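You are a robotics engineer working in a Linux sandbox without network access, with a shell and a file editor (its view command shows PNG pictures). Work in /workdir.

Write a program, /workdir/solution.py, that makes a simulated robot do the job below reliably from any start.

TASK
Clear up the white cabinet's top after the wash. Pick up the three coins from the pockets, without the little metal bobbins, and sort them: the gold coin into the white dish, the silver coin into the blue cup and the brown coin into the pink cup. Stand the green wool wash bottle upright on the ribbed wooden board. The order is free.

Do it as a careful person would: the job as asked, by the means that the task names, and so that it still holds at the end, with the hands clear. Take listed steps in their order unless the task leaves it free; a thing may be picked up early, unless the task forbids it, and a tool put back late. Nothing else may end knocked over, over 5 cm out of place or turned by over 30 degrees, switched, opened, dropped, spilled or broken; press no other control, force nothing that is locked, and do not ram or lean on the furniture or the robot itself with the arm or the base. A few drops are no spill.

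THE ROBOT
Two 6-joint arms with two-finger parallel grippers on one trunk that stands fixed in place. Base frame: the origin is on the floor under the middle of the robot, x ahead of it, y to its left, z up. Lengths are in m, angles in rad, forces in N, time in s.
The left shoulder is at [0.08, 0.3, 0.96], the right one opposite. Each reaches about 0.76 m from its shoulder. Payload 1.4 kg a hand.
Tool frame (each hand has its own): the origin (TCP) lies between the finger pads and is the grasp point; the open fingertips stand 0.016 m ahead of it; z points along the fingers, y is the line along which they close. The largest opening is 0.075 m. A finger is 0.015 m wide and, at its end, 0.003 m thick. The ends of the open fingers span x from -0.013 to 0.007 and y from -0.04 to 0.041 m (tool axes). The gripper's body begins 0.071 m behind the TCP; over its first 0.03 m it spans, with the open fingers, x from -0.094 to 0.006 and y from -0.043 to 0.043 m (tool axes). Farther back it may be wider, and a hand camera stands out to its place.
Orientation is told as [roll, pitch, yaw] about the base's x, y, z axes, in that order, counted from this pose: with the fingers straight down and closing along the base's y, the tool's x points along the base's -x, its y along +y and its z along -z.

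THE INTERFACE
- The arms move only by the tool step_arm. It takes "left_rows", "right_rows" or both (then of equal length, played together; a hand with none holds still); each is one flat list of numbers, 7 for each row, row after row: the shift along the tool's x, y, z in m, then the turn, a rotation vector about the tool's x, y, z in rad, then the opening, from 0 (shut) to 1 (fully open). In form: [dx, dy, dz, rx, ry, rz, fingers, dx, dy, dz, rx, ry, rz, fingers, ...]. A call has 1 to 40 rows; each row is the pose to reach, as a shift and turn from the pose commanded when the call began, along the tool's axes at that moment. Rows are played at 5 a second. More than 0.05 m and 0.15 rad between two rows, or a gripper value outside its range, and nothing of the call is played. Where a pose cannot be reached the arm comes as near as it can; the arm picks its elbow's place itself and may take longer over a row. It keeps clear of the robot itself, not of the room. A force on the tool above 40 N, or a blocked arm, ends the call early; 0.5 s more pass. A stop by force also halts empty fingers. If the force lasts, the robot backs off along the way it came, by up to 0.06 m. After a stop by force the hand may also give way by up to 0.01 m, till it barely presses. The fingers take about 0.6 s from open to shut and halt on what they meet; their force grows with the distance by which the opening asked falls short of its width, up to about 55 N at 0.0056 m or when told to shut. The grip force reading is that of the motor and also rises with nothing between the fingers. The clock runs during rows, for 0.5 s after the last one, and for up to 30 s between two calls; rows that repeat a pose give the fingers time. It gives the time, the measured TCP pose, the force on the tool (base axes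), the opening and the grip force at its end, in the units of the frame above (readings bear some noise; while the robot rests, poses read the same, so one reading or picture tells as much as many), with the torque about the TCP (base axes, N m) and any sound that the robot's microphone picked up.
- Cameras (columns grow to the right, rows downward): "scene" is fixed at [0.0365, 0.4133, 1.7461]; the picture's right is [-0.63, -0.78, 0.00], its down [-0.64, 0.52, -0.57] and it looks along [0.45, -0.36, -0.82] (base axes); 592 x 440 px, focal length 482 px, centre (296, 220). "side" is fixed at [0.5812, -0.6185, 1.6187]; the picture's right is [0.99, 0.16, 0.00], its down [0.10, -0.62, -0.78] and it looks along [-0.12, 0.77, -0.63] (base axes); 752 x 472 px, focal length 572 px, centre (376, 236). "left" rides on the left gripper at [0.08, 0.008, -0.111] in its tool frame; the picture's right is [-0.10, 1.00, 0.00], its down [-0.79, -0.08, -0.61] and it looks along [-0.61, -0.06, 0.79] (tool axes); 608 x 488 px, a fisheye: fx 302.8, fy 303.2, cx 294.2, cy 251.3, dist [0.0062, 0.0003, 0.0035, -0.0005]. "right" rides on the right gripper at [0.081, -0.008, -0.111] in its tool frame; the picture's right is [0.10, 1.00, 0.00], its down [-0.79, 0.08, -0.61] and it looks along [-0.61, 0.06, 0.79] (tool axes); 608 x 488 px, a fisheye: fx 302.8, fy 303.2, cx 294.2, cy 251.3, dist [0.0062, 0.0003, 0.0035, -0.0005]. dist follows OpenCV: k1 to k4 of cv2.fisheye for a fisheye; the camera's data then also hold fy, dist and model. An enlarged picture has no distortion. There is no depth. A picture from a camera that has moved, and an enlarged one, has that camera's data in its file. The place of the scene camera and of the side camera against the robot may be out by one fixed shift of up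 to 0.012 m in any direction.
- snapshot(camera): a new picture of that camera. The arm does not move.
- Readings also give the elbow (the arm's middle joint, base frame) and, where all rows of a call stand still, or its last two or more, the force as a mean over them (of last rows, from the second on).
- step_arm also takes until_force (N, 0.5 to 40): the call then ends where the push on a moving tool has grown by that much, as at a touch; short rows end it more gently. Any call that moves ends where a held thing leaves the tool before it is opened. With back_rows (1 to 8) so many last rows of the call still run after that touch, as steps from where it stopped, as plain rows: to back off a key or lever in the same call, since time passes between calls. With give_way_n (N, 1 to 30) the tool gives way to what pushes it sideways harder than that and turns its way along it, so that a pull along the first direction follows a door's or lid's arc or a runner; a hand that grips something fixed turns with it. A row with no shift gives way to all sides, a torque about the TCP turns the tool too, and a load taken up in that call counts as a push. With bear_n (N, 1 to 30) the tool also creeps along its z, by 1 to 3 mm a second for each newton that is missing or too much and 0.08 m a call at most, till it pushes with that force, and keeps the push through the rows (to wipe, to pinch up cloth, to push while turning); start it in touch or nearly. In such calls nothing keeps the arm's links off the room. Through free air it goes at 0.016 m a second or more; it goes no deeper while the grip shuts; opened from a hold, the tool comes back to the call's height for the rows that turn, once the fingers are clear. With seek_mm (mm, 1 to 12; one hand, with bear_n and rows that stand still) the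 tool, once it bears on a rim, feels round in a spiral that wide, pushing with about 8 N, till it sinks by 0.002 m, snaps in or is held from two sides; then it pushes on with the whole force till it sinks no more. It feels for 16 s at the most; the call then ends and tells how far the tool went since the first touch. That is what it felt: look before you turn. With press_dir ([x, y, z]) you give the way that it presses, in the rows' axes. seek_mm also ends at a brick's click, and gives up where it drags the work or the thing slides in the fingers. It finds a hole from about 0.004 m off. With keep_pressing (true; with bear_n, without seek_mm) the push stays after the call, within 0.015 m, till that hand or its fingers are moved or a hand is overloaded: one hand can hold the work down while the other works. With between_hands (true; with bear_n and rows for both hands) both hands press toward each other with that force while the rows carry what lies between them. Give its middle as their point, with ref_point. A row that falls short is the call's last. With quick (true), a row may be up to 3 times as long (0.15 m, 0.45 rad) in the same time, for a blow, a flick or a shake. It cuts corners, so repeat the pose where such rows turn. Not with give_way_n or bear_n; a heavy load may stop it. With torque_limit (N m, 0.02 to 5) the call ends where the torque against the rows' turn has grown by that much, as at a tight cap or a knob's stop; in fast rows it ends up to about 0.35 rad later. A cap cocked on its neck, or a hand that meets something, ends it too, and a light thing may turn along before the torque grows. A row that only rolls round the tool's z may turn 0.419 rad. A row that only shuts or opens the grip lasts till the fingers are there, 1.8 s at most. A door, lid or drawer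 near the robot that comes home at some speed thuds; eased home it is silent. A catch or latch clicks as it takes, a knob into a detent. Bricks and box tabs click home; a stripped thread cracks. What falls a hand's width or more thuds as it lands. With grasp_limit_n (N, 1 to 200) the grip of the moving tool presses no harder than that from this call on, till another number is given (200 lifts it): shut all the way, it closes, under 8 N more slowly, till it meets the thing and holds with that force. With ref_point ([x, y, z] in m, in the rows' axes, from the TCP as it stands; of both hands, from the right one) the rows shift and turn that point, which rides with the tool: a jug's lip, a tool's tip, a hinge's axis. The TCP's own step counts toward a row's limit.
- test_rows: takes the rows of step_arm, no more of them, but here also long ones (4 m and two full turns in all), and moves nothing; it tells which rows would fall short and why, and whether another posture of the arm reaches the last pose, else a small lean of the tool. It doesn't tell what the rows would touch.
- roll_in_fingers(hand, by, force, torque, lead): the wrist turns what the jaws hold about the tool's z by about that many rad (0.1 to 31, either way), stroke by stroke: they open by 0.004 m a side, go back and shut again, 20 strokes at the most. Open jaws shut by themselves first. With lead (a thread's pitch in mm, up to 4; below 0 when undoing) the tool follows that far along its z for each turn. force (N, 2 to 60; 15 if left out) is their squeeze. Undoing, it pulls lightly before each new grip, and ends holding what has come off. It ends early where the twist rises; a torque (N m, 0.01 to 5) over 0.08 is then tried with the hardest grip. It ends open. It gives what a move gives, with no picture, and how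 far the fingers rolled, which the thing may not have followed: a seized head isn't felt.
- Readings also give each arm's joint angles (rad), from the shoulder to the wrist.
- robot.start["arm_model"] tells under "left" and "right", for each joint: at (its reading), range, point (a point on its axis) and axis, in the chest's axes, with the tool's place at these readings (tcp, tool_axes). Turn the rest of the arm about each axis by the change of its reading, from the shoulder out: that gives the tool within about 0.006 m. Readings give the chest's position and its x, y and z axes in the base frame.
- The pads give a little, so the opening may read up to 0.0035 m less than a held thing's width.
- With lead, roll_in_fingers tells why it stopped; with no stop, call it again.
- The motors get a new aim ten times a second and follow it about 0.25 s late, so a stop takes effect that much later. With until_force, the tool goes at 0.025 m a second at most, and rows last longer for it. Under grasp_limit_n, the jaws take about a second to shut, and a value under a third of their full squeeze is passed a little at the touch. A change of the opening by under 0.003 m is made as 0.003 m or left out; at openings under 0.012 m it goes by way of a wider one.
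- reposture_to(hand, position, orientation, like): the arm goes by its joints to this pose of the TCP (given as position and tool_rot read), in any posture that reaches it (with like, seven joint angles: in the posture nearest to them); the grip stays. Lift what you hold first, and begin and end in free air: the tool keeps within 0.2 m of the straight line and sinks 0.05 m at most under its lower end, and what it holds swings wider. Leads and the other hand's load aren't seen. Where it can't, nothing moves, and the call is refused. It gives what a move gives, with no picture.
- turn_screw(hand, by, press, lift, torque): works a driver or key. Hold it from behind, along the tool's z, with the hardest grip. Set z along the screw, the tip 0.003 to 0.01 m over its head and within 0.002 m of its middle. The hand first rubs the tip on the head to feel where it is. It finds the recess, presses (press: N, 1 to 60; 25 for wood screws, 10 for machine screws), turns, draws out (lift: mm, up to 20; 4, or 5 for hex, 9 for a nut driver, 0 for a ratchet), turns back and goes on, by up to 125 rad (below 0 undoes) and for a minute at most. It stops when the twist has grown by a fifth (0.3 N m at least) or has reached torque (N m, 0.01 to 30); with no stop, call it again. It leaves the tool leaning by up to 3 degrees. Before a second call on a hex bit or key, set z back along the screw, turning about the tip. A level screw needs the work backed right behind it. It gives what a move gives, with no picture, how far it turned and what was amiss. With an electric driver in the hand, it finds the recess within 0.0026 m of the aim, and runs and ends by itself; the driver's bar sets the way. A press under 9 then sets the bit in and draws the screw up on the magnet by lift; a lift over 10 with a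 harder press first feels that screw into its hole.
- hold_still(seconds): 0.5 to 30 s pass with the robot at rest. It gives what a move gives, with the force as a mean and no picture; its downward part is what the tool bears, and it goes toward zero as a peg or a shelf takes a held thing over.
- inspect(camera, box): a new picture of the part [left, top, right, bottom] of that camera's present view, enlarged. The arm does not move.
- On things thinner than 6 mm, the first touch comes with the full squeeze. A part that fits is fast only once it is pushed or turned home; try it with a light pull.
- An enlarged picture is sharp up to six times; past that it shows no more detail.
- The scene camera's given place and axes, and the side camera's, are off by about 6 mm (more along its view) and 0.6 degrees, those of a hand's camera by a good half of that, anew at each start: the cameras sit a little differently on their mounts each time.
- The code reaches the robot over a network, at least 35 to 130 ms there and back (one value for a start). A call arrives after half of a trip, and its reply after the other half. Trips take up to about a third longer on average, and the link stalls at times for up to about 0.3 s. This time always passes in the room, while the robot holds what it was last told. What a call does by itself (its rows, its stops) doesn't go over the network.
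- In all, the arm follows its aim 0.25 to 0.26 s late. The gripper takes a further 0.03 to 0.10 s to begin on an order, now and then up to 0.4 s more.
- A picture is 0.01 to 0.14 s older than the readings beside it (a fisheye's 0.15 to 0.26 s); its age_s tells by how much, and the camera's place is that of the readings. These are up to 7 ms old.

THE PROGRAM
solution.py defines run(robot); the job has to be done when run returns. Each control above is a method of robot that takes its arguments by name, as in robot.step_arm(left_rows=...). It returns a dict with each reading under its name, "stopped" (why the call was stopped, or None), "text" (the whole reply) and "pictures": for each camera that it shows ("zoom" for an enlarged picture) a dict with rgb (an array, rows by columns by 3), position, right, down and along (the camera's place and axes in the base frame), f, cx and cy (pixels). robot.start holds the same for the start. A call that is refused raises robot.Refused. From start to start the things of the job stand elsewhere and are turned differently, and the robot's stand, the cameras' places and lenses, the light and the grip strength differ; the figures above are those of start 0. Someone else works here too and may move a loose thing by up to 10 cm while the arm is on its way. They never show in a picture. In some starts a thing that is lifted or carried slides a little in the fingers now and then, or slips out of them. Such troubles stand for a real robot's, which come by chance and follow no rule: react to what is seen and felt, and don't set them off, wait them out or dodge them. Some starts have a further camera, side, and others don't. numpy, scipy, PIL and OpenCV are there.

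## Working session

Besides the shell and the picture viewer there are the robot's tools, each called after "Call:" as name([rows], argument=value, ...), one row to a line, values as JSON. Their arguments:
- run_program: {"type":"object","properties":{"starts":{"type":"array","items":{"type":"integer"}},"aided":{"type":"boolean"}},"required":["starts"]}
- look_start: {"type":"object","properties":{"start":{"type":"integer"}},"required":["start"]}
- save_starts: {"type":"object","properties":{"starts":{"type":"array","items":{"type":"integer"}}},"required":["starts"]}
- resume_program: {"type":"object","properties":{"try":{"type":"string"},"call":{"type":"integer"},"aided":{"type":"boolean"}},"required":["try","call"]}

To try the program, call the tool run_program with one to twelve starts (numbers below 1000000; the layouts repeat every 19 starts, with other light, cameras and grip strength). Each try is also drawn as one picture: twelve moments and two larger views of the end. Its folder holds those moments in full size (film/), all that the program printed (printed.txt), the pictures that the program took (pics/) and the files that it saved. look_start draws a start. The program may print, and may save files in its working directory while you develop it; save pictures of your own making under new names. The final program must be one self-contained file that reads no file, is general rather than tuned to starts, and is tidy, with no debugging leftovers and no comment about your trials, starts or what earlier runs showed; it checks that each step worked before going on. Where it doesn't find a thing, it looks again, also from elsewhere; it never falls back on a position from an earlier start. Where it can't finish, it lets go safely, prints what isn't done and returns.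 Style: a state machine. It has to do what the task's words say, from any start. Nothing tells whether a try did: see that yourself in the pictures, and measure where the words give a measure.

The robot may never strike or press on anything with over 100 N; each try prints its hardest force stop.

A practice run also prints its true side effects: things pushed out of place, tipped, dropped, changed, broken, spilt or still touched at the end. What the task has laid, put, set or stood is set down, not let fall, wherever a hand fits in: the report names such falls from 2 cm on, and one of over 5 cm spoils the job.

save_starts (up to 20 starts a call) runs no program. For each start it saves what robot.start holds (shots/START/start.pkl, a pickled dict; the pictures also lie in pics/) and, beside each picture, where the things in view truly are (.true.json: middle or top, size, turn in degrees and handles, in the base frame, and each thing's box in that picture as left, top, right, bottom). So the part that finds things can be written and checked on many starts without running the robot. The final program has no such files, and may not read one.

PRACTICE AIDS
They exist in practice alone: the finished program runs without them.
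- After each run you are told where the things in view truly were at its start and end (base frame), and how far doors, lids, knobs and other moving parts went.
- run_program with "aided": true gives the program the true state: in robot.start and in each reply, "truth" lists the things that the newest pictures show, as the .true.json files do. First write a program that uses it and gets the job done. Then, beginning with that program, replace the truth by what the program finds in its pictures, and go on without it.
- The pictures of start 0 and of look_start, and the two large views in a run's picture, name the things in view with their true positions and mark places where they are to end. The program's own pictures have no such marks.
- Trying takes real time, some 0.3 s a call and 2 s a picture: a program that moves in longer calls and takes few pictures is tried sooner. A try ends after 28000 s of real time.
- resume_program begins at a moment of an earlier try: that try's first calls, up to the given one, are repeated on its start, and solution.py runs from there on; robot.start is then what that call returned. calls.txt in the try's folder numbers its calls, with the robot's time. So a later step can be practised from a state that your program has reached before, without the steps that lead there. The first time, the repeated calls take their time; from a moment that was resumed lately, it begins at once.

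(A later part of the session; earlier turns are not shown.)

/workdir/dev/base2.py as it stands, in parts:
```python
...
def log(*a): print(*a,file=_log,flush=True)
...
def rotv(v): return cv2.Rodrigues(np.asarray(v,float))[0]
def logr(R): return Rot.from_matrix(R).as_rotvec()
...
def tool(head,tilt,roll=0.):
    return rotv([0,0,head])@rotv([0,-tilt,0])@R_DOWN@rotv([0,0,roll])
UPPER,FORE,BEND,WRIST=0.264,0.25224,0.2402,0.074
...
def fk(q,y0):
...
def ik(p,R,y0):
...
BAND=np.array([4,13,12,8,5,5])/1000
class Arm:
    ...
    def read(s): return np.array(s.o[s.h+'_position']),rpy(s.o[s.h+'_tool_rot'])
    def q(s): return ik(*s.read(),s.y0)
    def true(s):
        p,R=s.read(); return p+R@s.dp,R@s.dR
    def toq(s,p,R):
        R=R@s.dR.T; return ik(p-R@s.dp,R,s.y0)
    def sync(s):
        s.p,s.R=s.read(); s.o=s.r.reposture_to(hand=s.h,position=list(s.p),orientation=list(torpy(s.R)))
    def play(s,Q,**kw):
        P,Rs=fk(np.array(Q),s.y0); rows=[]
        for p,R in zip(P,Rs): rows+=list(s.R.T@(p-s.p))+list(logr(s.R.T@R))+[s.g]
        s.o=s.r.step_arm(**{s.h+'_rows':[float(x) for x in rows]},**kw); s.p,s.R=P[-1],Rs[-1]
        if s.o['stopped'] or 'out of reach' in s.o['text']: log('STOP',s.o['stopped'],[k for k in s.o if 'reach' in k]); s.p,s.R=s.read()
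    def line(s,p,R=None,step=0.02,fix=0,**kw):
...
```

View /workdir/m0.png

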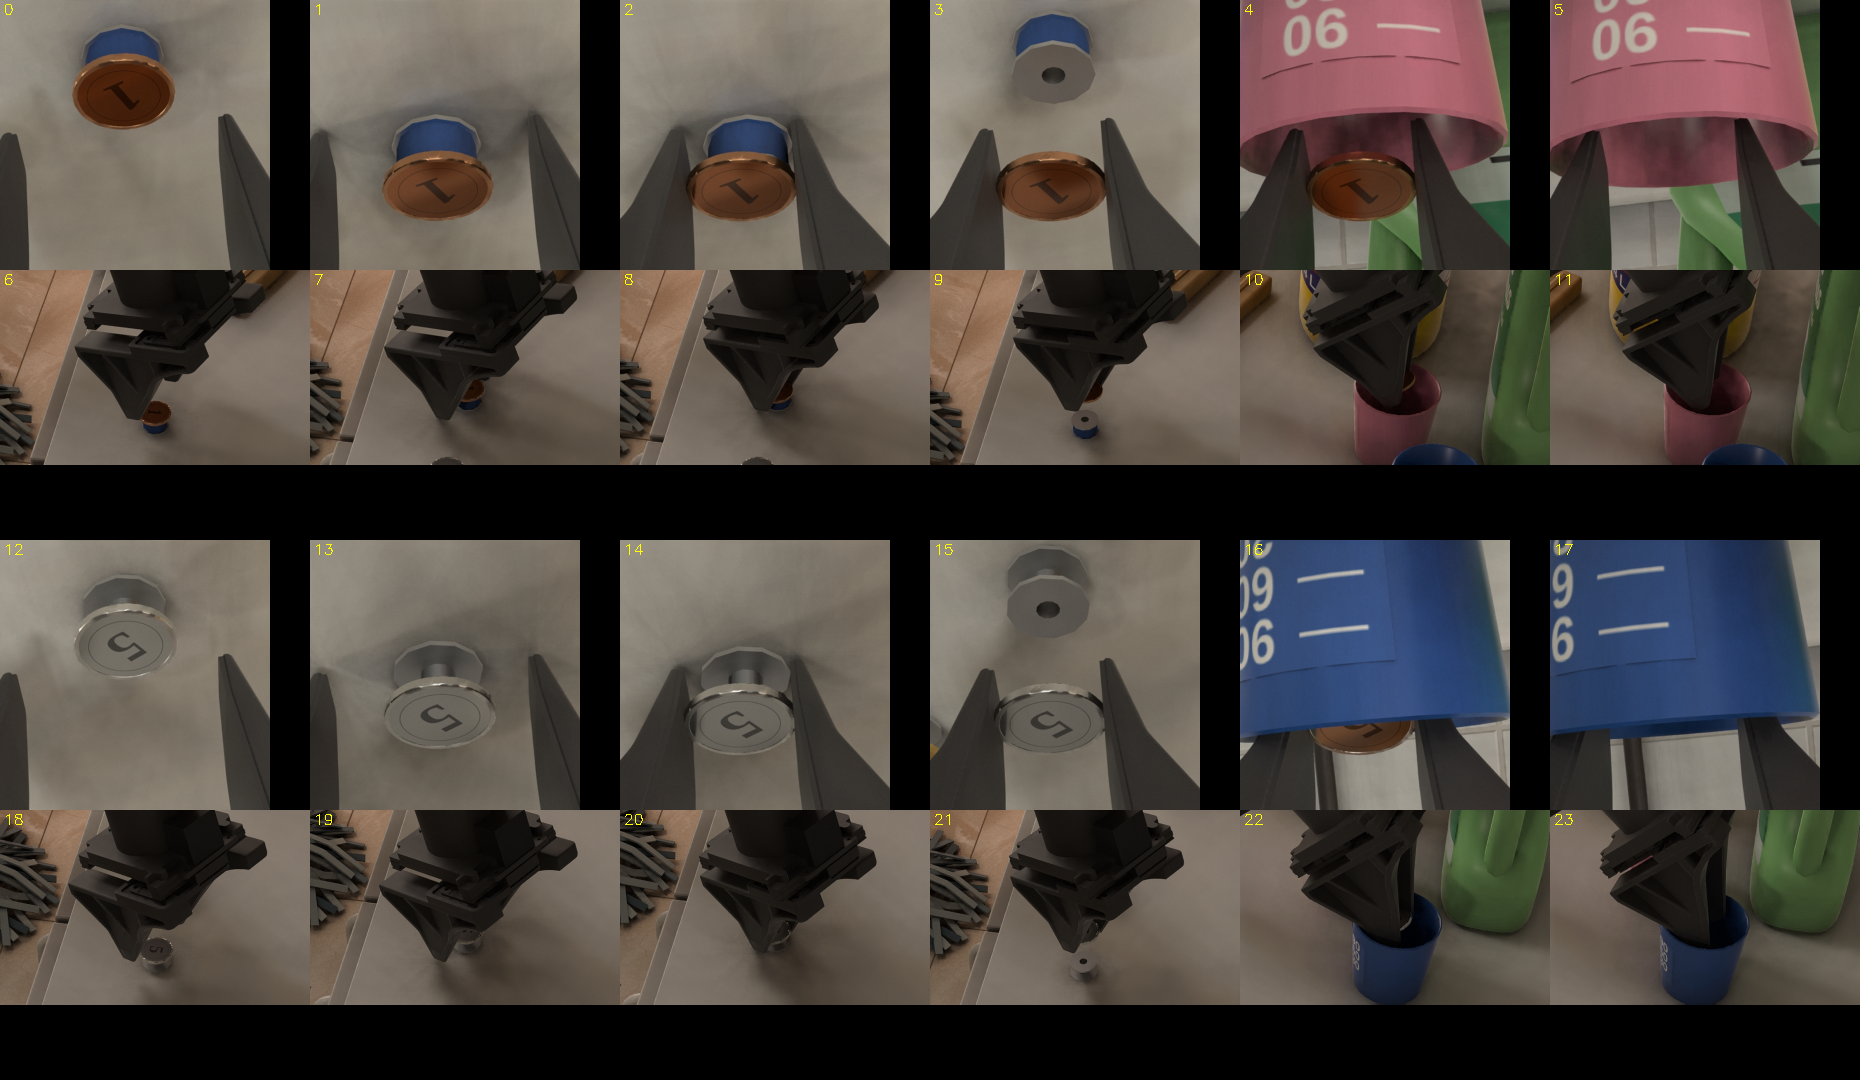

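```bash
cd /workdir; sed -n 20,34p runs/006_start0/calls.txt | tr '\n' ';'; cat > dev/e5.py <<'E'
def run(robot):
    L=Arm(robot,'left'); L.g=0
    L.dR=rotv(np.radians([-0.5,-2.9,3.2])); L.dp=np.array([-4,-1,-4])/1000
    q0=L.q(); p0,R0=L.read()
    def lever(q):
        out=[]
        for i in range(6):
            d=np.zeros(6); d[i]=1e-4; out.append((fk(q+d,0.3)[0][2]-fk(q,0.3)[0][2])/1e-4)
        return np.array(out)
    K=np.array([80,80,80,10,10,10.])
    def rep(tag):
        qc=ik(L.p,L.R,0.3); q=L.q(); p,R=L.read()
        log(tag,'t',L.o['t'],'dev mm',((L.p-p)*1000).round(0),'deg',np.degrees(np.linalg.norm(logr(R.T@L.R))).round(1),'dq',((qc-q)*1000).round(0),'W',((qc-q)*K/lever(q))[1:4].round(1),'moved',((p-p0)*1000).round(0),'F',L.o['left_force'])
    for W in (3,5,7,8,9,10,11,12,13):
        qa=ik(L.p,L.R,0.3); qb=q0+W*lever(q0)/K
        L.play([qa+(qb-qa)*a for a in (0.33,0.67,1,1)]); rep(W)
        if L.o['stopped']: break
    L.o=robot.hold_still(seconds=3); rep('hold')
    o=robot.snapshot(camera='side'); log([(t['centre'],t['tilt']) for t in o['truth'] if 'wool' in t['name']])
E
cat dev/base2.py dev/e5.py > solution.py
```

```text
20 39.1 s step_arm;21 39.1 s snapshot;22 39.2 s inspect;23 39.2 s snapshot;24 40.6 s step_arm;25 40.6 s snapshot;26 40.7 s inspect;27 40.8 s snapshot;28 42.3 s step_arm;29 42.4 s snapshot;30 42.4 s inspect;31 42.5 s snapshot;32 44.2 s step_arm;33 44.3 s snapshot;34 44.3 s inspect;
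```

Call:
resume_program(try="006_start0", call=24, aided=true)

```text
start 0: the program ran to its end; ended at 49 s after 5 calls; force stops 0; side effects: wool wash/cap is still touched; picture: runs/007_start0/film.png
truly, at the start (base frame, m): coin middle [0.46, -0.035, 0.883], turned -90.0 degrees; trinket dish middle [0.633, -0.052, 0.882], turned -148.0 degrees; coin middle [0.44, 0.045, 0.883], turned -90.0 degrees; dosing cup middle [0.668, 0.099, 0.901], turned -83.0 degrees; coin middle [0.44, 0.125, 0.883], turned -90.0 degrees; dosing cup middle [0.64, 0.184, 0.901], turned -104.0 degrees; wool wash bottle middle [0.743, 0.211, 0.993], turned 85.0 degrees; stain board middle [0.44, 0.345, 0.879], turned -117.0 degrees; bobbin middle [0.44, 0.125, 0.876], turned -90.0 degrees; steel bobbin middle [0.44, 0.045, 0.876], turned -90.0 degrees; steel bobbin middle [0.46, -0.035, 0.876], turned -90.0 degrees; washer cancel button middle [0.33, 0.614, 0.75], slid to -0.0 (shut 0.0, open 0.004); bleach jug middle [0.62, 0.369, 1.053], turned -90.0 degrees; washer start button middle [0.33, 0.662, 0.75], slid to -0.0 (shut 0.0, open 0.004); butane regulator middle [0.587, 0.295, 0.609], turned to 0.0 degrees (shut 90.0, open 0.0); limescale remover bottle middle [0.448, -0.146, 0.555], turned -94.0 degrees
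truly, at the end (base frame, m): coin middle [0.622, -0.049, 0.879], turned -83.0 degrees; trinket dish middle [0.633, -0.052, 0.882], turned -148.0 degrees; coin middle [0.44, 0.045, 0.883], turned -90.0 degrees; dosing cup middle [0.668, 0.099, 0.901], turned -83.0 degrees; coin middle [0.44, 0.125, 0.883], turned -90.0 degrees; dosing cup middle [0.64, 0.184, 0.901], turned -104.0 degrees; wool wash bottle middle [0.743, 0.212, 0.993], turned 84.0 degrees; stain board middle [0.44, 0.345, 0.879], turned -117.0 degrees; wool wash bottle cap middle [0.744, 0.216, 1.128], turned 84.0 degrees; bleach jug middle [0.62, 0.369, 1.053], turned -90.0 degrees; bleach jug cap middle [0.62, 0.37, 1.227], turned -90.0 degrees; washer wall switch middle [0.985, 0.211, 1.108], turned to 7.0 degrees (shut -7.0, open 7.0); steel bobbin middle [0.458, -0.037, 0.876], turned -90.0 degrees; steel bobbin middle [0.44, 0.045, 0.876], turned -90.0 degrees; bobbin middle [0.44, 0.125, 0.876], turned -90.0 degrees; limescale remover bottle middle [0.448, -0.146, 0.555], turned -94.0 degrees
truly, parts that move: washer cancel button slides from 0 (shut) to 4 (open) mm: -0 at the start, -0 to -0 on the way, -0 at the end; washer start button slides from 0 (shut) to 4 (open) mm: -0 at the start, -0 to -0 on the way, -0 at the end; butane regulator turns from 90 (shut) to 0 (open) degrees: 0 at the start, 0 to 0 on the way, 0 at the end; washer wall switch turns from -7 (shut) to 7 (open) degrees: 7 at the start, 7 to 7 on the way, 7 at the end
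solution.py:90: RuntimeWarning: divide by zero encountered in divide
  log(tag,'t',L.o['t'],'dev mm',((L.p-p)*1000).round(0),'deg',np.degrees(np.linalg.norm(logr(R.T@L.R))).round(1),'dq',((qc-q)*1000).round(0),'W',((qc-q)*K/lever(q))[1:4].round(1),'moved',((p-p0)*1000).round(0),'F',L.o['left_force'])
solution.py:90: RuntimeWarning: invalid value encountered in divide
  log(tag,'t',L.o['t'],'dev mm',((L.p-p)*1000).round(0),'deg',np.degrees(np.linalg.norm(logr(R.T@L.R))).round(1),'dq',((qc-q)*1000).round(0),'W',((qc-q)*K/lever(q))[1:4].round(1),'moved',((p-p0)*1000).round(0),'F',L.o['left_force'])
```

```bash
cd /workdir; d=$(ls -d runs/* | tail -1); cat $d/log.txt | sed 's/  */ /g'
```

```text
3 t 41.9 dev mm [-4. 0. 39.] deg 6.3 dq [ -0. -29. -6. -74. -2. -1.] W [3.5 1.1 3.2] moved [1. 0. 2.] F [-11.5, 2.0, -3.3]
5 t 43.3 dev mm [-8. 1. 66.] deg 10.4 dq [ -0. -44. -19. -118. -6. 0.] W [5.2 3.2 5.2] moved [0. 0. 3.] F [-1.0, 0.5, -1.9]
STOP stopped in row 4 (left hand): the arm was blocked; the commanded pose is now the measured one []
7 t 45.2 dev mm [0. 0. 0.] deg 0.0 dq [0. 0. 0. 0. 0. 0.] W [-0. -0. -0.] moved [ 0. -0. 1.] F [-0.6, 0.7, -0.2]
hold t 48.7 dev mm [0. 0. 0.] deg 0.2 dq [-0. 0. -2. 3. 1. -3.] W [-0. 0.3 -0.1] moved [ 0. -0. 0.] F [-0.3, -1.4, 1.2]
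[([0.743, 0.212, 0.993], 0), ([0.744, 0.216, 1.128], 0)]
```

```bash
cd /workdir; cat > dev/e5.py <<'E'
def run(robot):
    L=Arm(robot,'left'); L.g=0
    q0=L.q(); p0,R0=L.read()
    def jac(q):
        p,R=fk(q,0.3); out=[]
        for i in range(6):
            d=np.zeros(6); d[i]=1e-5; p1,R1=fk(q+d,0.3); out.append(np.r_[p1-p,logr(R1@R.T)]/1e-5)
        return np.array(out)
    K=np.array([80,80,80,10,10,10.])
    def rep(tag):
        qc=ik(L.p,L.R,0.3); q=L.q(); p,R=L.read(); J=jac(q); tau=J@np.r_[L.o['left_force'],L.o['left_moment']]
        log(tag,'t',L.o['t'],'dev mm',((L.p-p)*1000).round(0),'deg',np.degrees(np.linalg.norm(logr(R.T@L.R))).round(1),'dq',((qc-q)*1000).round(0),'W',((qc-q)*K)[1:4]/J[1:4,2],'tau',tau.round(2),'moved',((p-p0)*1000).round(0),'F',L.o['left_force'],L.o['left_moment'],[(t['centre'],t['tilt']) for t in robot.snapshot(camera='side')['truth'] if 'wool wash bottle'==t['name']])
    def cmd(d,W):
        q=ik(p0+d,R0,0.3); return q+W*jac(q)[:,2]/K
    z=np.zeros(3); up=np.array([-0.002,0,0.006])
    L.play([cmd(z,2.5),cmd(z,5)]); rep('pre')
    L.play([cmd(z,7.5),cmd(up,10),cmd(up*2,11),cmd(up*3,11),cmd(up*4,11)]); rep('lift')
    L.o=robot.hold_still(seconds=2); rep('hold')
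    if L.o['stopped']: return
    L.play([cmd(up*5,11)]); rep('one row')
    L.play([cmd(up*5,11)]*2); rep('two still')
    L.play([cmd(up*5,11)]*3); rep('three still')
    L.play([cmd(up*5,11)]*6); rep('six still')
E
cat dev/base2.py dev/e5.py > solution.py
```

```text
(no output)
```

Call:
resume_program(try="006_start0", call=24, aided=true)

```text
start 0: the program crashed; ended at 46 s after 7 calls; force stops 0; side effects: wool wash/cap is still touched; picture: runs/008_start0/film.png
truly, at the start (base frame, m): coin middle [0.46, -0.035, 0.883], turned -90.0 degrees; trinket dish middle [0.633, -0.052, 0.882], turned -148.0 degrees; coin middle [0.44, 0.045, 0.883], turned -90.0 degrees; dosing cup middle [0.668, 0.099, 0.901], turned -83.0 degrees; coin middle [0.44, 0.125, 0.883], turned -90.0 degrees; dosing cup middle [0.64, 0.184, 0.901], turned -104.0 degrees; wool wash bottle middle [0.743, 0.211, 0.993], turned 85.0 degrees; stain board middle [0.44, 0.345, 0.879], turned -117.0 degrees; bobbin middle [0.44, 0.125, 0.876], turned -90.0 degrees; steel bobbin middle [0.44, 0.045, 0.876], turned -90.0 degrees; steel bobbin middle [0.46, -0.035, 0.876], turned -90.0 degrees; washer cancel button middle [0.33, 0.614, 0.75], slid to -0.0 (shut 0.0, open 0.004); bleach jug middle [0.62, 0.369, 1.053], turned -90.0 degrees; washer start button middle [0.33, 0.662, 0.75], slid to -0.0 (shut 0.0, open 0.004); butane regulator middle [0.587, 0.295, 0.609], turned to 0.0 degrees (shut 90.0, open 0.0); limescale remover bottle middle [0.448, -0.146, 0.555], turned -94.0 degrees
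truly, at the end (base frame, m): coin middle [0.622, -0.049, 0.879], turned -83.0 degrees; trinket dish middle [0.633, -0.052, 0.882], turned -148.0 degrees; coin middle [0.44, 0.045, 0.883], turned -90.0 degrees; dosing cup middle [0.668, 0.099, 0.901], turned -83.0 degrees; coin middle [0.44, 0.125, 0.883], turned -90.0 degrees; dosing cup middle [0.64, 0.184, 0.901], turned -104.0 degrees; wool wash bottle middle [0.733, 0.216, 0.994], turned 85.0 degrees; stain board middle [0.44, 0.345, 0.879], turned -117.0 degrees; wool wash bottle cap middle [0.739, 0.22, 1.129], turned 85.0 degrees; bleach jug middle [0.62, 0.369, 1.053], turned -90.0 degrees; bleach jug cap middle [0.62, 0.37, 1.227], turned -90.0 degrees; washer wall switch middle [0.985, 0.211, 1.108], turned to 7.0 degrees (shut -7.0, open 7.0); steel bobbin middle [0.458, -0.037, 0.876], turned -90.0 degrees; steel bobbin middle [0.44, 0.045, 0.876], turned -90.0 degrees; bobbin middle [0.44, 0.125, 0.876], turned -90.0 degrees; limescale remover bottle middle [0.448, -0.146, 0.555], turned -94.0 degrees
truly, parts that move: washer cancel button slides from 0 (shut) to 4 (open) mm: -0 at the start, -0 to -0 on the way, -0 at the end; washer start button slides from 0 (shut) to 4 (open) mm: -0 at the start, -0 to -0 on the way, -0 at the end; butane regulator turns from 90 (shut) to 0 (open) degrees: 0 at the start, 0 to 0 on the way, 0 at the end; washer wall switch turns from -7 (shut) to 7 (open) degrees: 7 at the start, 7 to 7 on the way, 7 at the end
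Traceback (most recent call last):
  File "solution.py", line 97, in run
    L.play([cmd(up*5,11)]); rep('one row')
    ~~~~~~^^^^^^^^^^^^^^^^
  File "solution.py", line 50, in play
    s.o=s.r.step_arm(**{s.h+'_rows':[float(x) for x in rows]},**kw); s.p,s.R=P[-1],Rs[-1]
        ~~~~~~~~~~~~^^^^^^^^^^^^^^^^^^^^^^^^^^^^^^^^^^^^^^^^^^^^^^^
Refused: row 1 steps farther than a row can; nothing moved
```

```bash
cd /workdir; d=$(ls -d runs/* | tail -1); cat $d/log.txt | sed 's/  */ /g'
```

```text
pre t 41.5 dev mm [-8. 1. 66.] deg 10.1 dq [ -0. -41. -28. -108. -6. 1.] W [4.8373 4.6964 4.782 ] tau [-0.09 2.31 2.22 1.03 0.23 0.08] moved [-0. 0. 3.] F [-4.6, 0.5, -4.6] [0.03, -0.1, -0.06] [([0.743, 0.212, 0.993], 0)]
STOP stopped in row 5 (left hand): the arm was blocked; the commanded pose is now the measured one []
lift t 43.7 dev mm [0. 0. 0.] deg 0.0 dq [0. 0. 0. 0. 0. 0.] W [-0. -0. -0.] tau [1.13 0.47 1.57 0.8 0.79 0.17] moved [-6. 3. 2.] F [-9.0, 2.7, -3.1] [0.0, -0.18, -0.02] [([0.732, 0.216, 0.994], 2)]
hold t 46.3 dev mm [-0. 1. 0.] deg 0.6 dq [ 0. -1. 1. -2. -0. 10.] W [ 0.1044 -0.2168 0.0693] tau [ 0.76 0.81 1.06 0.48 0.41 -0.05] moved [-5. 2. 2.] F [-3.6, 1.5, -2.3] [-0.13, -0.12, 0.01] [([0.733, 0.216, 0.994], 2)]
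```

```bash
cd /workdir; python3 - <<'E'
s=open('dev/e5.py').read()
s=s[:s.index("    L.play([cmd(z,2.5)")]
s=s.replace("'W',((qc-q)*K)[1:4]/J[1:4,2],'tau',tau.round(2),","").replace(",L.o['left_moment'],[(t",",[] and [(t")
open('dev/e5h.py','w').write(s)
E
cat > dev/e5t.py <<'E'
    def ramp(W0,W1,n,still=0,d0=z,d1=z,**kw):
        L.play([cmd(d0+(d1-d0)*a,W0+(W1-W0)*a) for a in np.r_[np.arange(1,n+1)/n,[1]*still]],**kw); rep((W0,W1,n,still,kw)); return L.o['stopped']
    def back(W):
        if not L.o['stopped']: ramp(W,0,5)
    for W in (5.6,6.2,6.8,7.4):
        ramp(0,W,4,1); back(W)
    ramp(0,5,3); W=5
    while W<9.5:
        if ramp(W,W+0.3,1,1): break
        W+=0.3
    back(W)
    ramp(0,7.4,4,8); back(7.4)
    ramp(0,7.4,30,0); back(7.4)
E
cat dev/base2.py dev/e5h.py dev/e5t.py > solution.py
```

```text
(no output)
```

Call:
resume_program(try="006_start0", call=24)

```text
start 0: the program ran to its end; ended at 74 s after 20 calls; force stops 0; side effects: wool wash/cap is still touched; picture: runs/009_start0/film.png
truly, at the start (base frame, m): coin middle [0.46, -0.035, 0.883], turned -90.0 degrees; trinket dish middle [0.633, -0.052, 0.882], turned -148.0 degrees; coin middle [0.44, 0.045, 0.883], turned -90.0 degrees; dosing cup middle [0.668, 0.099, 0.901], turned -83.0 degrees; coin middle [0.44, 0.125, 0.883], turned -90.0 degrees; dosing cup middle [0.64, 0.184, 0.901], turned -104.0 degrees; wool wash bottle middle [0.743, 0.211, 0.993], turned 85.0 degrees; stain board middle [0.44, 0.345, 0.879], turned -117.0 degrees; bobbin middle [0.44, 0.125, 0.876], turned -90.0 degrees; steel bobbin middle [0.44, 0.045, 0.876], turned -90.0 degrees; steel bobbin middle [0.46, -0.035, 0.876], turned -90.0 degrees; washer cancel button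 middle [0.33, 0.614, 0.75], slid to -0.0 (shut 0.0, open 0.004); bleach jug middle [0.62, 0.369, 1.053], turned -90.0 degrees; washer start button middle [0.33, 0.662, 0.75], slid to -0.0 (shut 0.0, open 0.004); butane regulator middle [0.587, 0.295, 0.609], turned to 0.0 degrees (shut 90.0, open 0.0); limescale remover bottle middle [0.448, -0.146, 0.555], turned -94.0 degrees
truly, at the end (base frame, m): coin middle [0.622, -0.049, 0.879], turned -83.0 degrees; trinket dish middle [0.633, -0.052, 0.882], turned -148.0 degrees; coin middle [0.44, 0.045, 0.883], turned -90.0 degrees; dosing cup middle [0.668, 0.099, 0.901], turned -83.0 degrees; coin middle [0.44, 0.125, 0.883], turned -90.0 degrees; dosing cup middle [0.64, 0.184, 0.901], turned -104.0 degrees; wool wash bottle middle [0.744, 0.212, 0.993], turned 86.0 degrees; stain board middle [0.44, 0.345, 0.879], turned -117.0 degrees; wool wash bottle cap middle [0.743, 0.218, 1.128], turned 86.0 degrees; bleach jug middle [0.62, 0.369, 1.053], turned -90.0 degrees; bleach jug cap middle [0.62, 0.37, 1.227], turned -90.0 degrees; washer wall switch middle [0.985, 0.211, 1.108], turned to 7.0 degrees (shut -7.0, open 7.0); steel bobbin middle [0.458, -0.037, 0.876], turned -90.0 degrees; steel bobbin middle [0.44, 0.045, 0.876], turned -90.0 degrees; bobbin middle [0.44, 0.125, 0.876], turned -90.0 degrees; limescale remover bottle middle [0.448, -0.146, 0.555], turned -94.0 degrees
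truly, parts that move: washer cancel button slides from 0 (shut) to 4 (open) mm: -0 at the start, -0 to -0 on the way, -0 at the end; washer start button slides from 0 (shut) to 4 (open) mm: -0 at the start, -0 to -0 on the way, -0 at the end; butane regulator turns from 90 (shut) to 0 (open) degrees: 0 at the start, 0 to 0 on the way, 0 at the end; washer wall switch turns from -7 (shut) to 7 (open) degrees: 7 at the start, 7 to 7 on the way, 7 at the end
```

```bash
cd /workdir; d=$(ls -d runs/* | tail -1); cat $d/log.txt | sed 's/  */ /g; s/; the commanded.*//'
```

```text
(0, 5.6, 4, 1, {}) t 42.1 dev mm [-10. 0. 74.] deg 11.5 dq [ -1. -49. -25. -128. -5. -0.] moved [0. 1. 3.] F [-7.3, 0.7, -4.9] []
(5.6, 0, 5, 0, {}) t 43.8 dev mm [-0. 0. 0.] deg 0.3 dq [ 2. -3. 6. -4. -6. -3.] moved [ 0. -0. -0.] F [-6.8, 0.2, -0.4] []
(0, 6.2, 4, 1, {}) t 45.4 dev mm [-11. 1. 81.] deg 12.6 dq [ 1. -52. -32. -135. -13. -2.] moved [-0. 1. 4.] F [-1.7, 0.7, -6.2] []
(6.2, 0, 5, 0, {}) t 47.0 dev mm [-0. 1. -1.] deg 0.3 dq [ 3. -2. 7. -5. -4. -4.] moved [ 0. -1. 1.] F [-4.9, 0.9, -0.6] []
(0, 6.8, 4, 1, {}) t 48.6 dev mm [-13. 1. 89.] deg 14.0 dq [ 0. -58. -34. -150. -9. -5.] moved [0. 1. 4.] F [-4.3, 1.0, -5.8] []
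(6.8, 0, 5, 0, {}) t 50.2 dev mm [-0. 0. 0.] deg 0.5 dq [ 1. -3. 6. -3. -2. -8.] moved [ 0. -0. -0.] F [-9.2, 1.9, -0.5] []
(0, 7.4, 4, 1, {}) t 51.7 dev mm [-15. 1. 97.] deg 15.0 dq [ -1. -61. -46. -148. -7. -13.] moved [0. 1. 4.] F [7.1, -2.0, -4.2] []
(7.4, 0, 5, 0, {}) t 53.3 dev mm [-0. -0. -1.] deg 0.8 dq [ 1. -2. 0. 8. -4. -15.] moved [0. 1. 1.] F [5.3, -1.4, 1.1] []
(0, 5, 3, 0, {}) t 54.4 dev mm [-8. 0. 66.] deg 10.4 dq [ -0. -43. -28. -103. -5. -17.] moved [0. 1. 3.] F [-8.0, 2.3, -6.7] []
(5, 5.3, 1, 1, {}) t 55.4 dev mm [-9. -0. 69.] deg 11.0 dq [ -1. -47. -28. -108. -5. -18.] moved [0. 2. 3.] F [-3.4, -0.3, -6.0] []
(5.3, 5.6, 1, 1, {}) t 56.3 dev mm [-9. -0. 73.] deg 11.7 dq [ -1. -49. -28. -118. -8. -18.] moved [0. 2. 3.] F [-1.0, 0.2, -4.5] []
(5.6, 5.8999999999999995, 1, 1, {}) t 57.3 dev mm [-10. -0. 77.] deg 12.4 dq [ -0. -53. -26. -128. -11. -18.] moved [0. 2. 3.] F [-5.9, 0.5, -5.6] []
(5.8999999999999995, 6.199999999999999, 1, 1, {}) t 58.3 dev mm [-11. -0. 81.] deg 12.9 dq [ -1. -53. -32. -131. -10. -16.] moved [0. 2. 4.] F [-1.2, 1.2, -6.1] []
(6.199999999999999, 6.499999999999999, 1, 1, {}) t 59.2 dev mm [-12. -0. 85.] deg 13.6 dq [ -1. -57. -31. -142. -12. -16.] moved [0. 2. 4.] F [-1.9, 1.0, -6.7] []
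(6.499999999999999, 6.799999999999999, 1, 1, {}) t 60.2 dev mm [-13. -1. 89.] deg 14.1 dq [ -1. -58. -35. -145. -12. -15.] moved [0. 3. 4.] F [-0.7, -0.2, -4.3] []
(6.799999999999999, 7.099999999999999, 1, 1, {}) t 61.1 dev mm [-13. -0. 93.] deg 14.6 dq [ -0. -60. -38. -150. -16. -14.] moved [-0. 2. 4.] F [-1.2, 0.5, -6.9] []
(7.099999999999999, 7.399999999999999, 1, 1, {}) t 62.1 dev mm [-15. -1. 97.] deg 15.2 dq [ -3. -64. -37. -158. -14. -14.] moved [0. 3. 4.] F [-7.4, 1.9, -8.8] []
STOP stopped in row 2 (left hand): the arm was blocked
(7.399999999999999, 7.699999999999998, 1, 1, {}) t 63.5 dev mm [0. 0. 0.] deg 0.0 dq [0. 0. 0. 0. 0. 0.] moved [0. 1. 0.] F [-0.7, -0.2, -1.5] []
STOP stopped in row 12 (left hand): the arm was blocked
(0, 7.4, 4, 8, {}) t 67.0 dev mm [0. 0. 0.] deg 0.0 dq [0. 0. 0. 0. 0. 0.] moved [-0. 1. 1.] F [-0.2, -0.9, -1.7] []
STOP stopped in row 30 (left hand): the arm was blocked
(0, 7.4, 30, 0, {}) t 74.1 dev mm [0. 0. 0.] deg 0.0 dq [0. 0. 0. 0. 0. 0.] moved [-0. 2. 1.] F [0.3, -1.2, -0.2] []
```

```bash
cd /workdir; grep step_arm runs/006_start0/calls.txt | tail -4; cat > dev/e5t.py <<'E'
    L.dR=rotv(np.radians([-0.5,-2.9,3.2])); L.dp=np.array([-4,-1,-4])/1000
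    qc=L.toq(np.array([0.46,0.19,1.204]),tool(-0.1,1.72))+np.array([2,-31,-33,-96,9,13])/1000+BAND*[1,-1,1,1,-1,0]
    L.p,L.R=fk(qc,0.3); rep('start')
    L.play([qc]*3); rep('still')
    p,R=fk(qc,0.3)
    for k in range(1,16):
        if L.o['stopped']: break
        q=ik(p+np.array([0.012,-0.012,0.012])*k,R,0.3); L.play([q,q,q]); rep(k)
E
cat dev/base2.py dev/e5h.py dev/e5t.py > solution.py
```

```text
36 47.7 s step_arm
40 52.6 s step_arm
41 56.0 s step_arm
45 60.6 s step_arm
```

Call:
resume_program(try="006_start0", call=41)

```text
start 0: the program ran to its end; ended at 70 s after 12 calls; force stops 0; side effects: cup pink was pushed out of place; wool wash/cap is still touched; picture: runs/010_start0/film.png
truly, at the start (base frame, m): coin middle [0.46, -0.035, 0.883], turned -90.0 degrees; trinket dish middle [0.633, -0.052, 0.882], turned -148.0 degrees; coin middle [0.44, 0.045, 0.883], turned -90.0 degrees; dosing cup middle [0.668, 0.099, 0.901], turned -83.0 degrees; coin middle [0.44, 0.125, 0.883], turned -90.0 degrees; dosing cup middle [0.64, 0.184, 0.901], turned -104.0 degrees; wool wash bottle middle [0.743, 0.211, 0.993], turned 85.0 degrees; stain board middle [0.44, 0.345, 0.879], turned -117.0 degrees; bobbin middle [0.44, 0.125, 0.876], turned -90.0 degrees; steel bobbin middle [0.44, 0.045, 0.876], turned -90.0 degrees; steel bobbin middle [0.46, -0.035, 0.876], turned -90.0 degrees; washer cancel button middle [0.33, 0.614, 0.75], slid to -0.0 (shut 0.0, open 0.004); bleach jug middle [0.62, 0.369, 1.053], turned -90.0 degrees; washer start button middle [0.33, 0.662, 0.75], slid to -0.0 (shut 0.0, open 0.004); butane regulator middle [0.587, 0.295, 0.609], turned to 0.0 degrees (shut 90.0, open 0.0); limescale remover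 bottle middle [0.448, -0.146, 0.555], turned -94.0 degrees
truly, at the end (base frame, m): coin middle [0.622, -0.049, 0.879], turned -83.0 degrees; trinket dish middle [0.633, -0.052, 0.882], turned -148.0 degrees; coin middle [0.44, 0.045, 0.883], turned -90.0 degrees; dosing cup middle [0.668, 0.099, 0.901], turned -83.0 degrees; coin middle [0.44, 0.125, 0.883], turned -90.0 degrees; dosing cup middle [0.405, 0.205, 0.901], turned -141.0 degrees; wool wash bottle middle [0.581, 0.059, 1.088], turned 65.0 degrees; stain board middle [0.44, 0.345, 0.879], turned -117.0 degrees; wool wash bottle cap middle [0.599, 0.04, 1.221], turned 65.0 degrees; steel bobbin middle [0.458, -0.037, 0.876], turned -90.0 degrees; bleach jug cap middle [0.62, 0.37, 1.227], turned -90.0 degrees; steel bobbin middle [0.44, 0.045, 0.876], turned -90.0 degrees; bobbin middle [0.44, 0.125, 0.876], turned -90.0 degrees; bleach jug middle [0.62, 0.369, 1.053], turned -90.0 degrees; washer wall switch middle [0.985, 0.211, 1.108], turned to 7.0 degrees (shut -7.0, open 7.0)
truly, parts that move: washer cancel button slides from 0 (shut) to 4 (open) mm: -0 at the start, -0 to -0 on the way, -0 at the end; washer start button slides from 0 (shut) to 4 (open) mm: -0 at the start, -0 to -0 on the way, -0 at the end; butane regulator turns from 90 (shut) to 0 (open) degrees: 0 at the start, 0 to 0 on the way, 0 at the end; washer wall switch turns from -7 (shut) to 7 (open) degrees: 7 at the start, 7 to 7 on the way, 7 at the end
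```

```bash
cd /workdir; d=$(ls -d runs/* | tail -1); cat $d/log.txt | sed 's/  */ /g; s/; the commanded.*//'
```

```text
start t 56.0 dev mm [-8. 6. 87.] deg 16.2 dq [ 0. -49. -45. -191. 12. 12.] moved [0. 0. 0.] F [3.6, -1.8, -6.9] []
still t 57.1 dev mm [-8. 6. 87.] deg 16.3 dq [ -0. -49. -46. -191. 13. 12.] moved [ 0. 0. -0.] F [4.0, -1.6, -5.8] []
1 t 58.3 dev mm [-5. 3. 93.] deg 16.6 dq [ -3. -34. -72. -186. 12. 14.] moved [ 9. -9. 6.] F [-2.9, 2.5, -10.3] []
2 t 59.4 dev mm [-5. 6. 91.] deg 16.3 dq [ 3. -32. -69. -188. 9. 15.] moved [ 21. -24. 20.] F [-4.0, 1.5, -11.2] []
3 t 60.6 dev mm [-5. 6. 91.] deg 16.3 dq [ 3. -30. -69. -188. 8. 9.] moved [ 33. -36. 32.] F [-2.8, 2.8, -11.4] []
4 t 61.7 dev mm [-5. 6. 92.] deg 16.3 dq [ 3. -25. -79. -182. 12. 9.] moved [ 45. -49. 43.] F [-5.0, 2.0, -13.0] []
5 t 62.9 dev mm [-7. 7. 90.] deg 16.0 dq [ 4. -29. -71. -183. 8. 8.] moved [ 59. -62. 57.] F [-4.4, 2.6, -12.8] []
6 t 64.1 dev mm [-9. 9. 90.] deg 16.0 dq [ 6. -32. -68. -182. 7. 7.] moved [ 73. -76. 69.] F [-4.0, 2.7, -13.3] []
7 t 65.2 dev mm [-9. 10. 90.] deg 16.0 dq [ 6. -30. -75. -177. 6. 7.] moved [ 85. -88. 81.] F [-3.7, 3.5, -12.1] []
8 t 66.4 dev mm [-11. 11. 91.] deg 16.1 dq [ 5. -32. -74. -176. 5. 7.] moved [ 99. -101. 92.] F [-5.3, 4.4, -14.1] []
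9 t 67.5 dev mm [-13. 11. 90.] deg 15.7 dq [ 4. -29. -81. -167. 5. 7.] moved [ 113. -114. 105.] F [-4.8, 3.9, -13.6] []
10 t 68.7 dev mm [-14. 14. 90.] deg 15.7 dq [ 7. -29. -84. -164. 3. 6.] moved [ 126. -128. 117.] F [-5.0, 2.7, -14.1] []
STOP stopped in row 3 (left hand): the arm was blocked
11 t 70.3 dev mm [0. 0. 0.] deg 0.0 dq [0. 0. 0. 0. 0. 0.] moved [ 144. -145. 48.] F [4.7, -2.5, -5.3] []
```

```bash
cd /workdir; cat > dev/e5t.py <<'E'
    L.dR=rotv(np.radians([-0.5,-2.9,3.2])); L.dp=np.array([-4,-1,-4])/1000
    pt,Rt=L.true()
    def loaded(Q,Ws):
        out=[]; play=L.q(); sg=np.zeros(6)
        for q,W in zip(Q,Ws):
            d=q-play; mv=np.abs(d)>0.002; sg=np.where(mv,np.sign(d),sg); play=np.where(mv,q,play)
            out.append(q+W*jac(q)[:,2]/K+sg*BAND)
        return out
    def path(way,ns):
        Q=[]
        for (a,ha),(b,hb),n in zip(way[:-1],way[1:],ns):
            for t in np.arange(1,n+1)/n: Q.append(L.toq(np.array(a)+(np.array(b)-a)*t,rotv([0,0,ha+(hb-ha)*t])@Rt))
        return Q
    W=8.3
    way=[(pt,0),(pt,0),(pt+[-0.01,-0.005,0.04],-0.1),(pt+[-0.035,-0.015,0.10],-0.25),([0.6,0.14,1.22],-0.3),([0.42,0.15,1.22],-0.4),([0.42,0.15,1.20],-0.4)]
    Q=path(way,[4,3,4,8,10,3]); Ws=[W*min(1,(i+1)/4) for i in range(len(Q))]
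    C=loaded(Q,Ws); L.play(C+[C[-1]]); rep('carry'); log('true',L.true()[0],'joint err',((L.q()-Q[-1])*1000).round(0))
    last=way[-1]
    for nxt in [([0.42,0.15,1.22],-0.4),([0.45,0.14,1.22],-0.4),([0.48,0.13,1.22],-0.4),([0.48,0.13,1.22],0.5),([0.55,0.11,1.22],0.5),([0.6,0.1,1.22],0.5),([0.63,0.1,1.22],0.3),([0.65,0.1,1.22],0.1),([0.65,0.1,1.22],-0.2)]:
        if L.o['stopped']: break
        n=int(max(3,np.linalg.norm(np.array(nxt[0])-last[0])/0.012,abs(nxt[1]-last[1])/0.08))
        Q=path([last,nxt],[n]); C=loaded(Q,[W]*n); L.play(C+[C[-1]]); rep(nxt); log('   true',L.true()[0],'joint err',((L.q()-Q[-1])*1000).round(0)); last=nxt
E
sed "s/,\[\] and \[(t/,[(t/" dev/e5h.py > dev/e5h2.py; cat dev/base2.py dev/e5h2.py dev/e5t.py > solution.py
```

```text
(no output)
```

Call:
resume_program(try="006_start0", call=24, aided=true)

```text
start 0: the program ran to its end; ended at 64 s after 20 calls; force stops 0; side effects: cup blue tipped; cup blue was pushed out of place; wool wash/cap is still touched; wool wash does not stay where it was left; wool wash/cap does not stay where it was left; picture: runs/011_start0/film.png
truly, at the start (base frame, m): coin middle [0.46, -0.035, 0.883], turned -90.0 degrees; trinket dish middle [0.633, -0.052, 0.882], turned -148.0 degrees; coin middle [0.44, 0.045, 0.883], turned -90.0 degrees; dosing cup middle [0.668, 0.099, 0.901], turned -83.0 degrees; coin middle [0.44, 0.125, 0.883], turned -90.0 degrees; dosing cup middle [0.64, 0.184, 0.901], turned -104.0 degrees; wool wash bottle middle [0.743, 0.211, 0.993], turned 85.0 degrees; stain board middle [0.44, 0.345, 0.879], turned -117.0 degrees; bobbin middle [0.44, 0.125, 0.876], turned -90.0 degrees; steel bobbin middle [0.44, 0.045, 0.876], turned -90.0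 degrees; steel bobbin middle [0.46, -0.035, 0.876], turned -90.0 degrees; washer cancel button middle [0.33, 0.614, 0.75], slid to -0.0 (shut 0.0, open 0.004); bleach jug middle [0.62, 0.369, 1.053], turned -90.0 degrees; washer start button middle [0.33, 0.662, 0.75], slid to -0.0 (shut 0.0, open 0.004); butane regulator middle [0.587, 0.295, 0.609], turned to 0.0 degrees (shut 90.0, open 0.0); limescale remover bottle middle [0.448, -0.146, 0.555], turned -94.0 degrees
truly, at the end (base frame, m): coin middle [0.622, -0.049, 0.879], turned -83.0 degrees; trinket dish middle [0.633, -0.052, 0.882], turned -148.0 degrees; coin middle [0.44, 0.045, 0.883], turned -90.0 degrees; dosing cup middle [0.663, 0.101, 0.91], turned -86.0 degrees; coin middle [0.44, 0.125, 0.883], turned -90.0 degrees; dosing cup middle [0.64, 0.184, 0.901], turned -104.0 degrees; wool wash bottle middle [0.62, 0.104, 1.048], turned 75.0 degrees; stain board middle [0.44, 0.345, 0.879], turned -117.0 degrees; wool wash bottle cap middle [0.653, 0.1, 1.179], turned 75.0 degrees; bleach jug cap middle [0.62, 0.37, 1.227], turned -90.0 degrees; steel bobbin middle [0.458, -0.037, 0.876], turned -90.0 degrees; bleach jug middle [0.62, 0.369, 1.053], turned -90.0 degrees; washer wall switch middle [0.985, 0.211, 1.108], turned to 7.0 degrees (shut -7.0, open 7.0); bobbin middle [0.44, 0.125, 0.876], turned -90.0 degrees; steel bobbin middle [0.44, 0.045, 0.876], turned -90.0 degrees; limescale remover bottle middle [0.448, -0.146, 0.555], turned -94.0 degrees
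truly, parts that move: washer cancel button slides from 0 (shut) to 4 (open) mm: -0 at the start, -0 to -0 on the way, -0 at the end; washer start button slides from 0 (shut) to 4 (open) mm: -0 at the start, -0 to -0 on the way, -0 at the end; butane regulator turns from 90 (shut) to 0 (open) degrees: 0 at the start, 0 to 0 on the way, 0 at the end; washer wall switch turns from -7 (shut) to 7 (open) degrees: 7 at the start, 7 to 7 on the way, 7 at the end
```

```bash
cd /workdir; d=$(ls -d runs/* | tail -1); cat $d/log.txt | sed 's/  */ /g; s/; the commanded.*//'
```

```text
carry t 47.8 dev mm [-19. 8. 92.] deg 17.7 dq [ 1. -64. -48. -198. -24. 5.] moved [-327. -68. 77.] F [1.8, -1.5, -5.9] [([0.412, 0.149, 1.069], 2)]
true [0.4223 0.1502 1.1912] joint err [-5. 13. 9. -2. 23. -1.]
([0.42, 0.15, 1.22], -0.4) t 49.2 dev mm [-15. 7. 88.] deg 16.1 dq [ 6. -43. -68. -172. -28. 4.] moved [-325. -69. 100.] F [-3.5, 2.1, -12.0] [([0.415, 0.146, 1.091], 2)]
 true [0.4243 0.1491 1.2134] joint err [ -2. 18. 6. -12. 17. -6.]
([0.45, 0.14, 1.22], -0.4) t 50.6 dev mm [-15. 6. 100.] deg 18.1 dq [ 3. -39. -75. -204. -24. 9.] moved [-297. -77. 95.] F [-4.3, 0.6, -11.1] [([0.441, 0.139, 1.086], 3)]
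 true [0.4529 0.1411 1.2089] joint err [ 1. 11. 13. 2. 14. -5.]
([0.48, 0.13, 1.22], -0.4) t 52.1 dev mm [-17. 6. 103.] deg 18.3 dq [ 2. -45. -75. -200. -23. 7.] moved [-266. -87. 95.] F [-4.2, 1.5, -10.5] [([0.472, 0.129, 1.086], 3)]
 true [0.4835 0.1311 1.2087] joint err [ 2. 13. 13. -2. 13. -4.]
([0.48, 0.13, 1.22], 0.5) t 55.1 dev mm [-6. -1. 49.] deg 9.8 dq [ -13. -36. -43. -87. -111. 43.] moved [-267. -84. 101.] F [-3.7, 7.9, -11.7] [([0.471, 0.124, 1.086], 2)]
 true [0.4842 0.131 1.215 ] joint err [ 9. 7. -1. 29. 6. -39.]
([0.55, 0.11, 1.22], 0.5) t 57.1 dev mm [-2. -2. 54.] deg 10.6 dq [ -3. -45. -42. -69. -117. 15.] moved [-201. -100. 101.] F [-6.4, 5.0, -9.2] [([0.536, 0.104, 1.086], 3)]
 true [0.5497 0.1148 1.2146] joint err [ 7. 8. -5. 4. 36. -22.]
([0.6, 0.1, 1.22], 0.5) t 58.8 dev mm [-7. 0. 58.] deg 11.0 dq [ -3. -57. -30. -85. -100. 11.] moved [-151. -110. 101.] F [-7.8, 5.8, -12.5] [([0.588, 0.096, 1.087], 2)]
 true [0.6005 0.1051 1.2147] joint err [ 7. 15. -17. 10. 33. -18.]
([0.63, 0.1, 1.22], 0.3) t 60.2 dev mm [-21. 6. 81.] deg 13.0 dq [ -4. -91. -33. -96. -54. 0.] moved [-116. -111. 95.] F [7.5, -5.6, -5.7] [([0.623, 0.098, 1.083], 2)]
 true [0.6344 0.1044 1.2092] joint err [ 8. 19. 5. -19. 22. -7.]
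([0.65, 0.1, 1.22], 0.1) t 61.7 dev mm [-27. 9. 100.] deg 15.4 dq [ -4. -103. -29. -141. -37. 10.] moved [ -93. -113. 91.] F [-1.4, -0.7, -11.1] [([0.645, 0.098, 1.08], 2)]
 true [0.657 0.1033 1.2053] joint err [ 8. 28. -3. -4. 17. -16.]
STOP stopped in row 4 (left hand): the arm was blocked
([0.65, 0.1, 1.22], -0.2) t 63.6 dev mm [0. 0. 0.] deg 0.0 dq [0. 0. 0. 0. 0. 0.] moved [ -94. -114. 58.] F [-0.5, -0.4, -3.3] [([0.62, 0.104, 1.05], 14)]
 true [0.6555 0.1031 1.1724] joint err [ 5. 33. 15. 93. 19. -20.]
```

```bash
cd /workdir; cat > dev/e6.py <<'E'
def run(robot):
    A=Arm(robot,'right'); A.line(A.true()[0]+[0,0,0.1]); A.sync()
    def jmove(qb,n):
        qa=ik(A.p,A.R,A.y0); A.play([qa+(qb-qa)*(1-np.cos(np.pi*k/n))/2 for k in range(1,n+1)]+[qb])
        j=np.array(A.o['right_joint angles'])[[0,1,3,4,5,6]]-[0,0,0,0,np.pi/2,0]; j[4]*=-1
        p,R=A.read(); log('cmd',qb,'joints',j,'err mm',((p-A.p)*1000).round(1),'r',np.hypot(p[0]-0.06,p[1]+0.3)-0.02,p[2],A.o['t'])
    def stretched(b,el=0.2): return np.array([0.1,np.pi/2-el-b*0.49,b+BEND,-b*0.51-0.181-BEND,0,0])
    jmove(stretched(0.8),30)
    for b in (0.5,0.3,0.2,0.15,0.1,0.06,0.03,0.2,0.6): jmove(stretched(b),5)
    def test(q):
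        p,R=fk(np.array(q),A.y0); o=robot.test_rows(right_rows=[float(x) for x in list(A.R.T@(p-A.p))+list(logr(A.R.T@R))+[1]]); log(np.round(q,2),p.round(2),o['text'][:170])
    jmove(ik(np.array([0.4,-0.3,1.05]),tool(0,0.6),A.y0),25)
    for p,t,h in [([0.25,-0.3,1.0],0.3,0),([0.2,-0.3,1.0],0.3,0),([0.25,-0.35,1.0],0.6,-0.25),([0.3,-0.3,1.13],1.9,0),([0.36,-0.3,1.13],1.9,0),([0.36,-0.2,1.13],1.7,1.2),([0.3,0.0,1.0],0.5,0.9),([0.3,-0.1,0.9],0.2,0.7),([0.2,-0.45,1.0],0.4,-0.8)]:
        test(ik(np.array(p),tool(h,t),A.y0))
E
cat dev/base2.py dev/e6.py > solution.py
```

```text
(no output)
```

Call:
run_program(starts=[0], aided=true)

```text
start 0: the program ran to its end; ended at 32 s after 22 calls; force stops 0; side effects: none; picture: runs/012_start0/film.png
truly, at the start (base frame, m): coin middle [0.46, -0.035, 0.883], turned -90.0 degrees; trinket dish middle [0.633, -0.052, 0.882], turned -148.0 degrees; coin middle [0.44, 0.045, 0.883], turned -90.0 degrees; dosing cup middle [0.668, 0.099, 0.901], turned -83.0 degrees; coin middle [0.44, 0.125, 0.883], turned -90.0 degrees; dosing cup middle [0.64, 0.184, 0.901], turned -104.0 degrees; wool wash bottle middle [0.743, 0.211, 0.993], turned 85.0 degrees; stain board middle [0.44, 0.345, 0.879], turned -117.0 degrees; bobbin middle [0.44, 0.125, 0.876], turned -90.0 degrees; steel bobbin middle [0.44, 0.045, 0.876], turned -90.0 degrees; steel bobbin middle [0.46, -0.035, 0.876], turned -90.0 degrees; washer cancel button middle [0.33, 0.614, 0.75], slid to -0.0 (shut 0.0, open 0.004); bleach jug middle [0.62, 0.369, 1.053], turned -90.0 degrees; washer start button middle [0.33, 0.662, 0.75], slid to -0.0 (shut 0.0, open 0.004); butane regulator middle [0.587, 0.295, 0.609], turned to 0.0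 degrees (shut 90.0, open 0.0); limescale remover bottle middle [0.448, -0.146, 0.555], turned -94.0 degrees
truly, at the end (base frame, m): coin middle [0.46, -0.035, 0.883], turned -90.0 degrees; trinket dish middle [0.633, -0.052, 0.882], turned -148.0 degrees; coin middle [0.44, 0.045, 0.883], turned -90.0 degrees; dosing cup middle [0.668, 0.099, 0.901], turned -83.0 degrees; coin middle [0.44, 0.125, 0.883], turned -90.0 degrees; dosing cup middle [0.64, 0.184, 0.901], turned -104.0 degrees; wool wash bottle middle [0.743, 0.211, 0.993], turned 85.0 degrees; stain board middle [0.44, 0.345, 0.879], turned -117.0 degrees; bobbin middle [0.44, 0.125, 0.876], turned -90.0 degrees; steel bobbin middle [0.44, 0.045, 0.876], turned -90.0 degrees; steel bobbin middle [0.46, -0.035, 0.876], turned -90.0 degrees; washer cancel button middle [0.33, 0.614, 0.75], slid to -0.0 (shut 0.0, open 0.004); bleach jug middle [0.62, 0.369, 1.053], turned -90.0 degrees; washer start button middle [0.33, 0.662, 0.75], slid to -0.0 (shut 0.0, open 0.004); butane regulator middle [0.587, 0.295, 0.609], turned to 0.0 degrees (shut 90.0, open 0.0); vinegar bottle middle [0.456, 0.049, 0.575], turned -88.0 degrees
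truly, parts that move: washer cancel button slides from 0 (shut) to 4 (open) mm: -0 at the start, -0 to -0 on the way, -0 at the end; washer start button slides from 0 (shut) to 4 (open) mm: -0 at the start, -0 to -0 on the way, -0 at the end; butane regulator turns from 90 (shut) to 0 (open) degrees: 0 at the start, 0 to 0 on the way, 0 at the end; cabinet left door turns from 0 (shut) to 105 (open) degrees: 0 at the start, 0 to 0 on the way, 0 at the end; hot tap turns from 0 (shut) to 120 (open) degrees: 0 at the start, 0 to 0 on the way, 0 at the end
```

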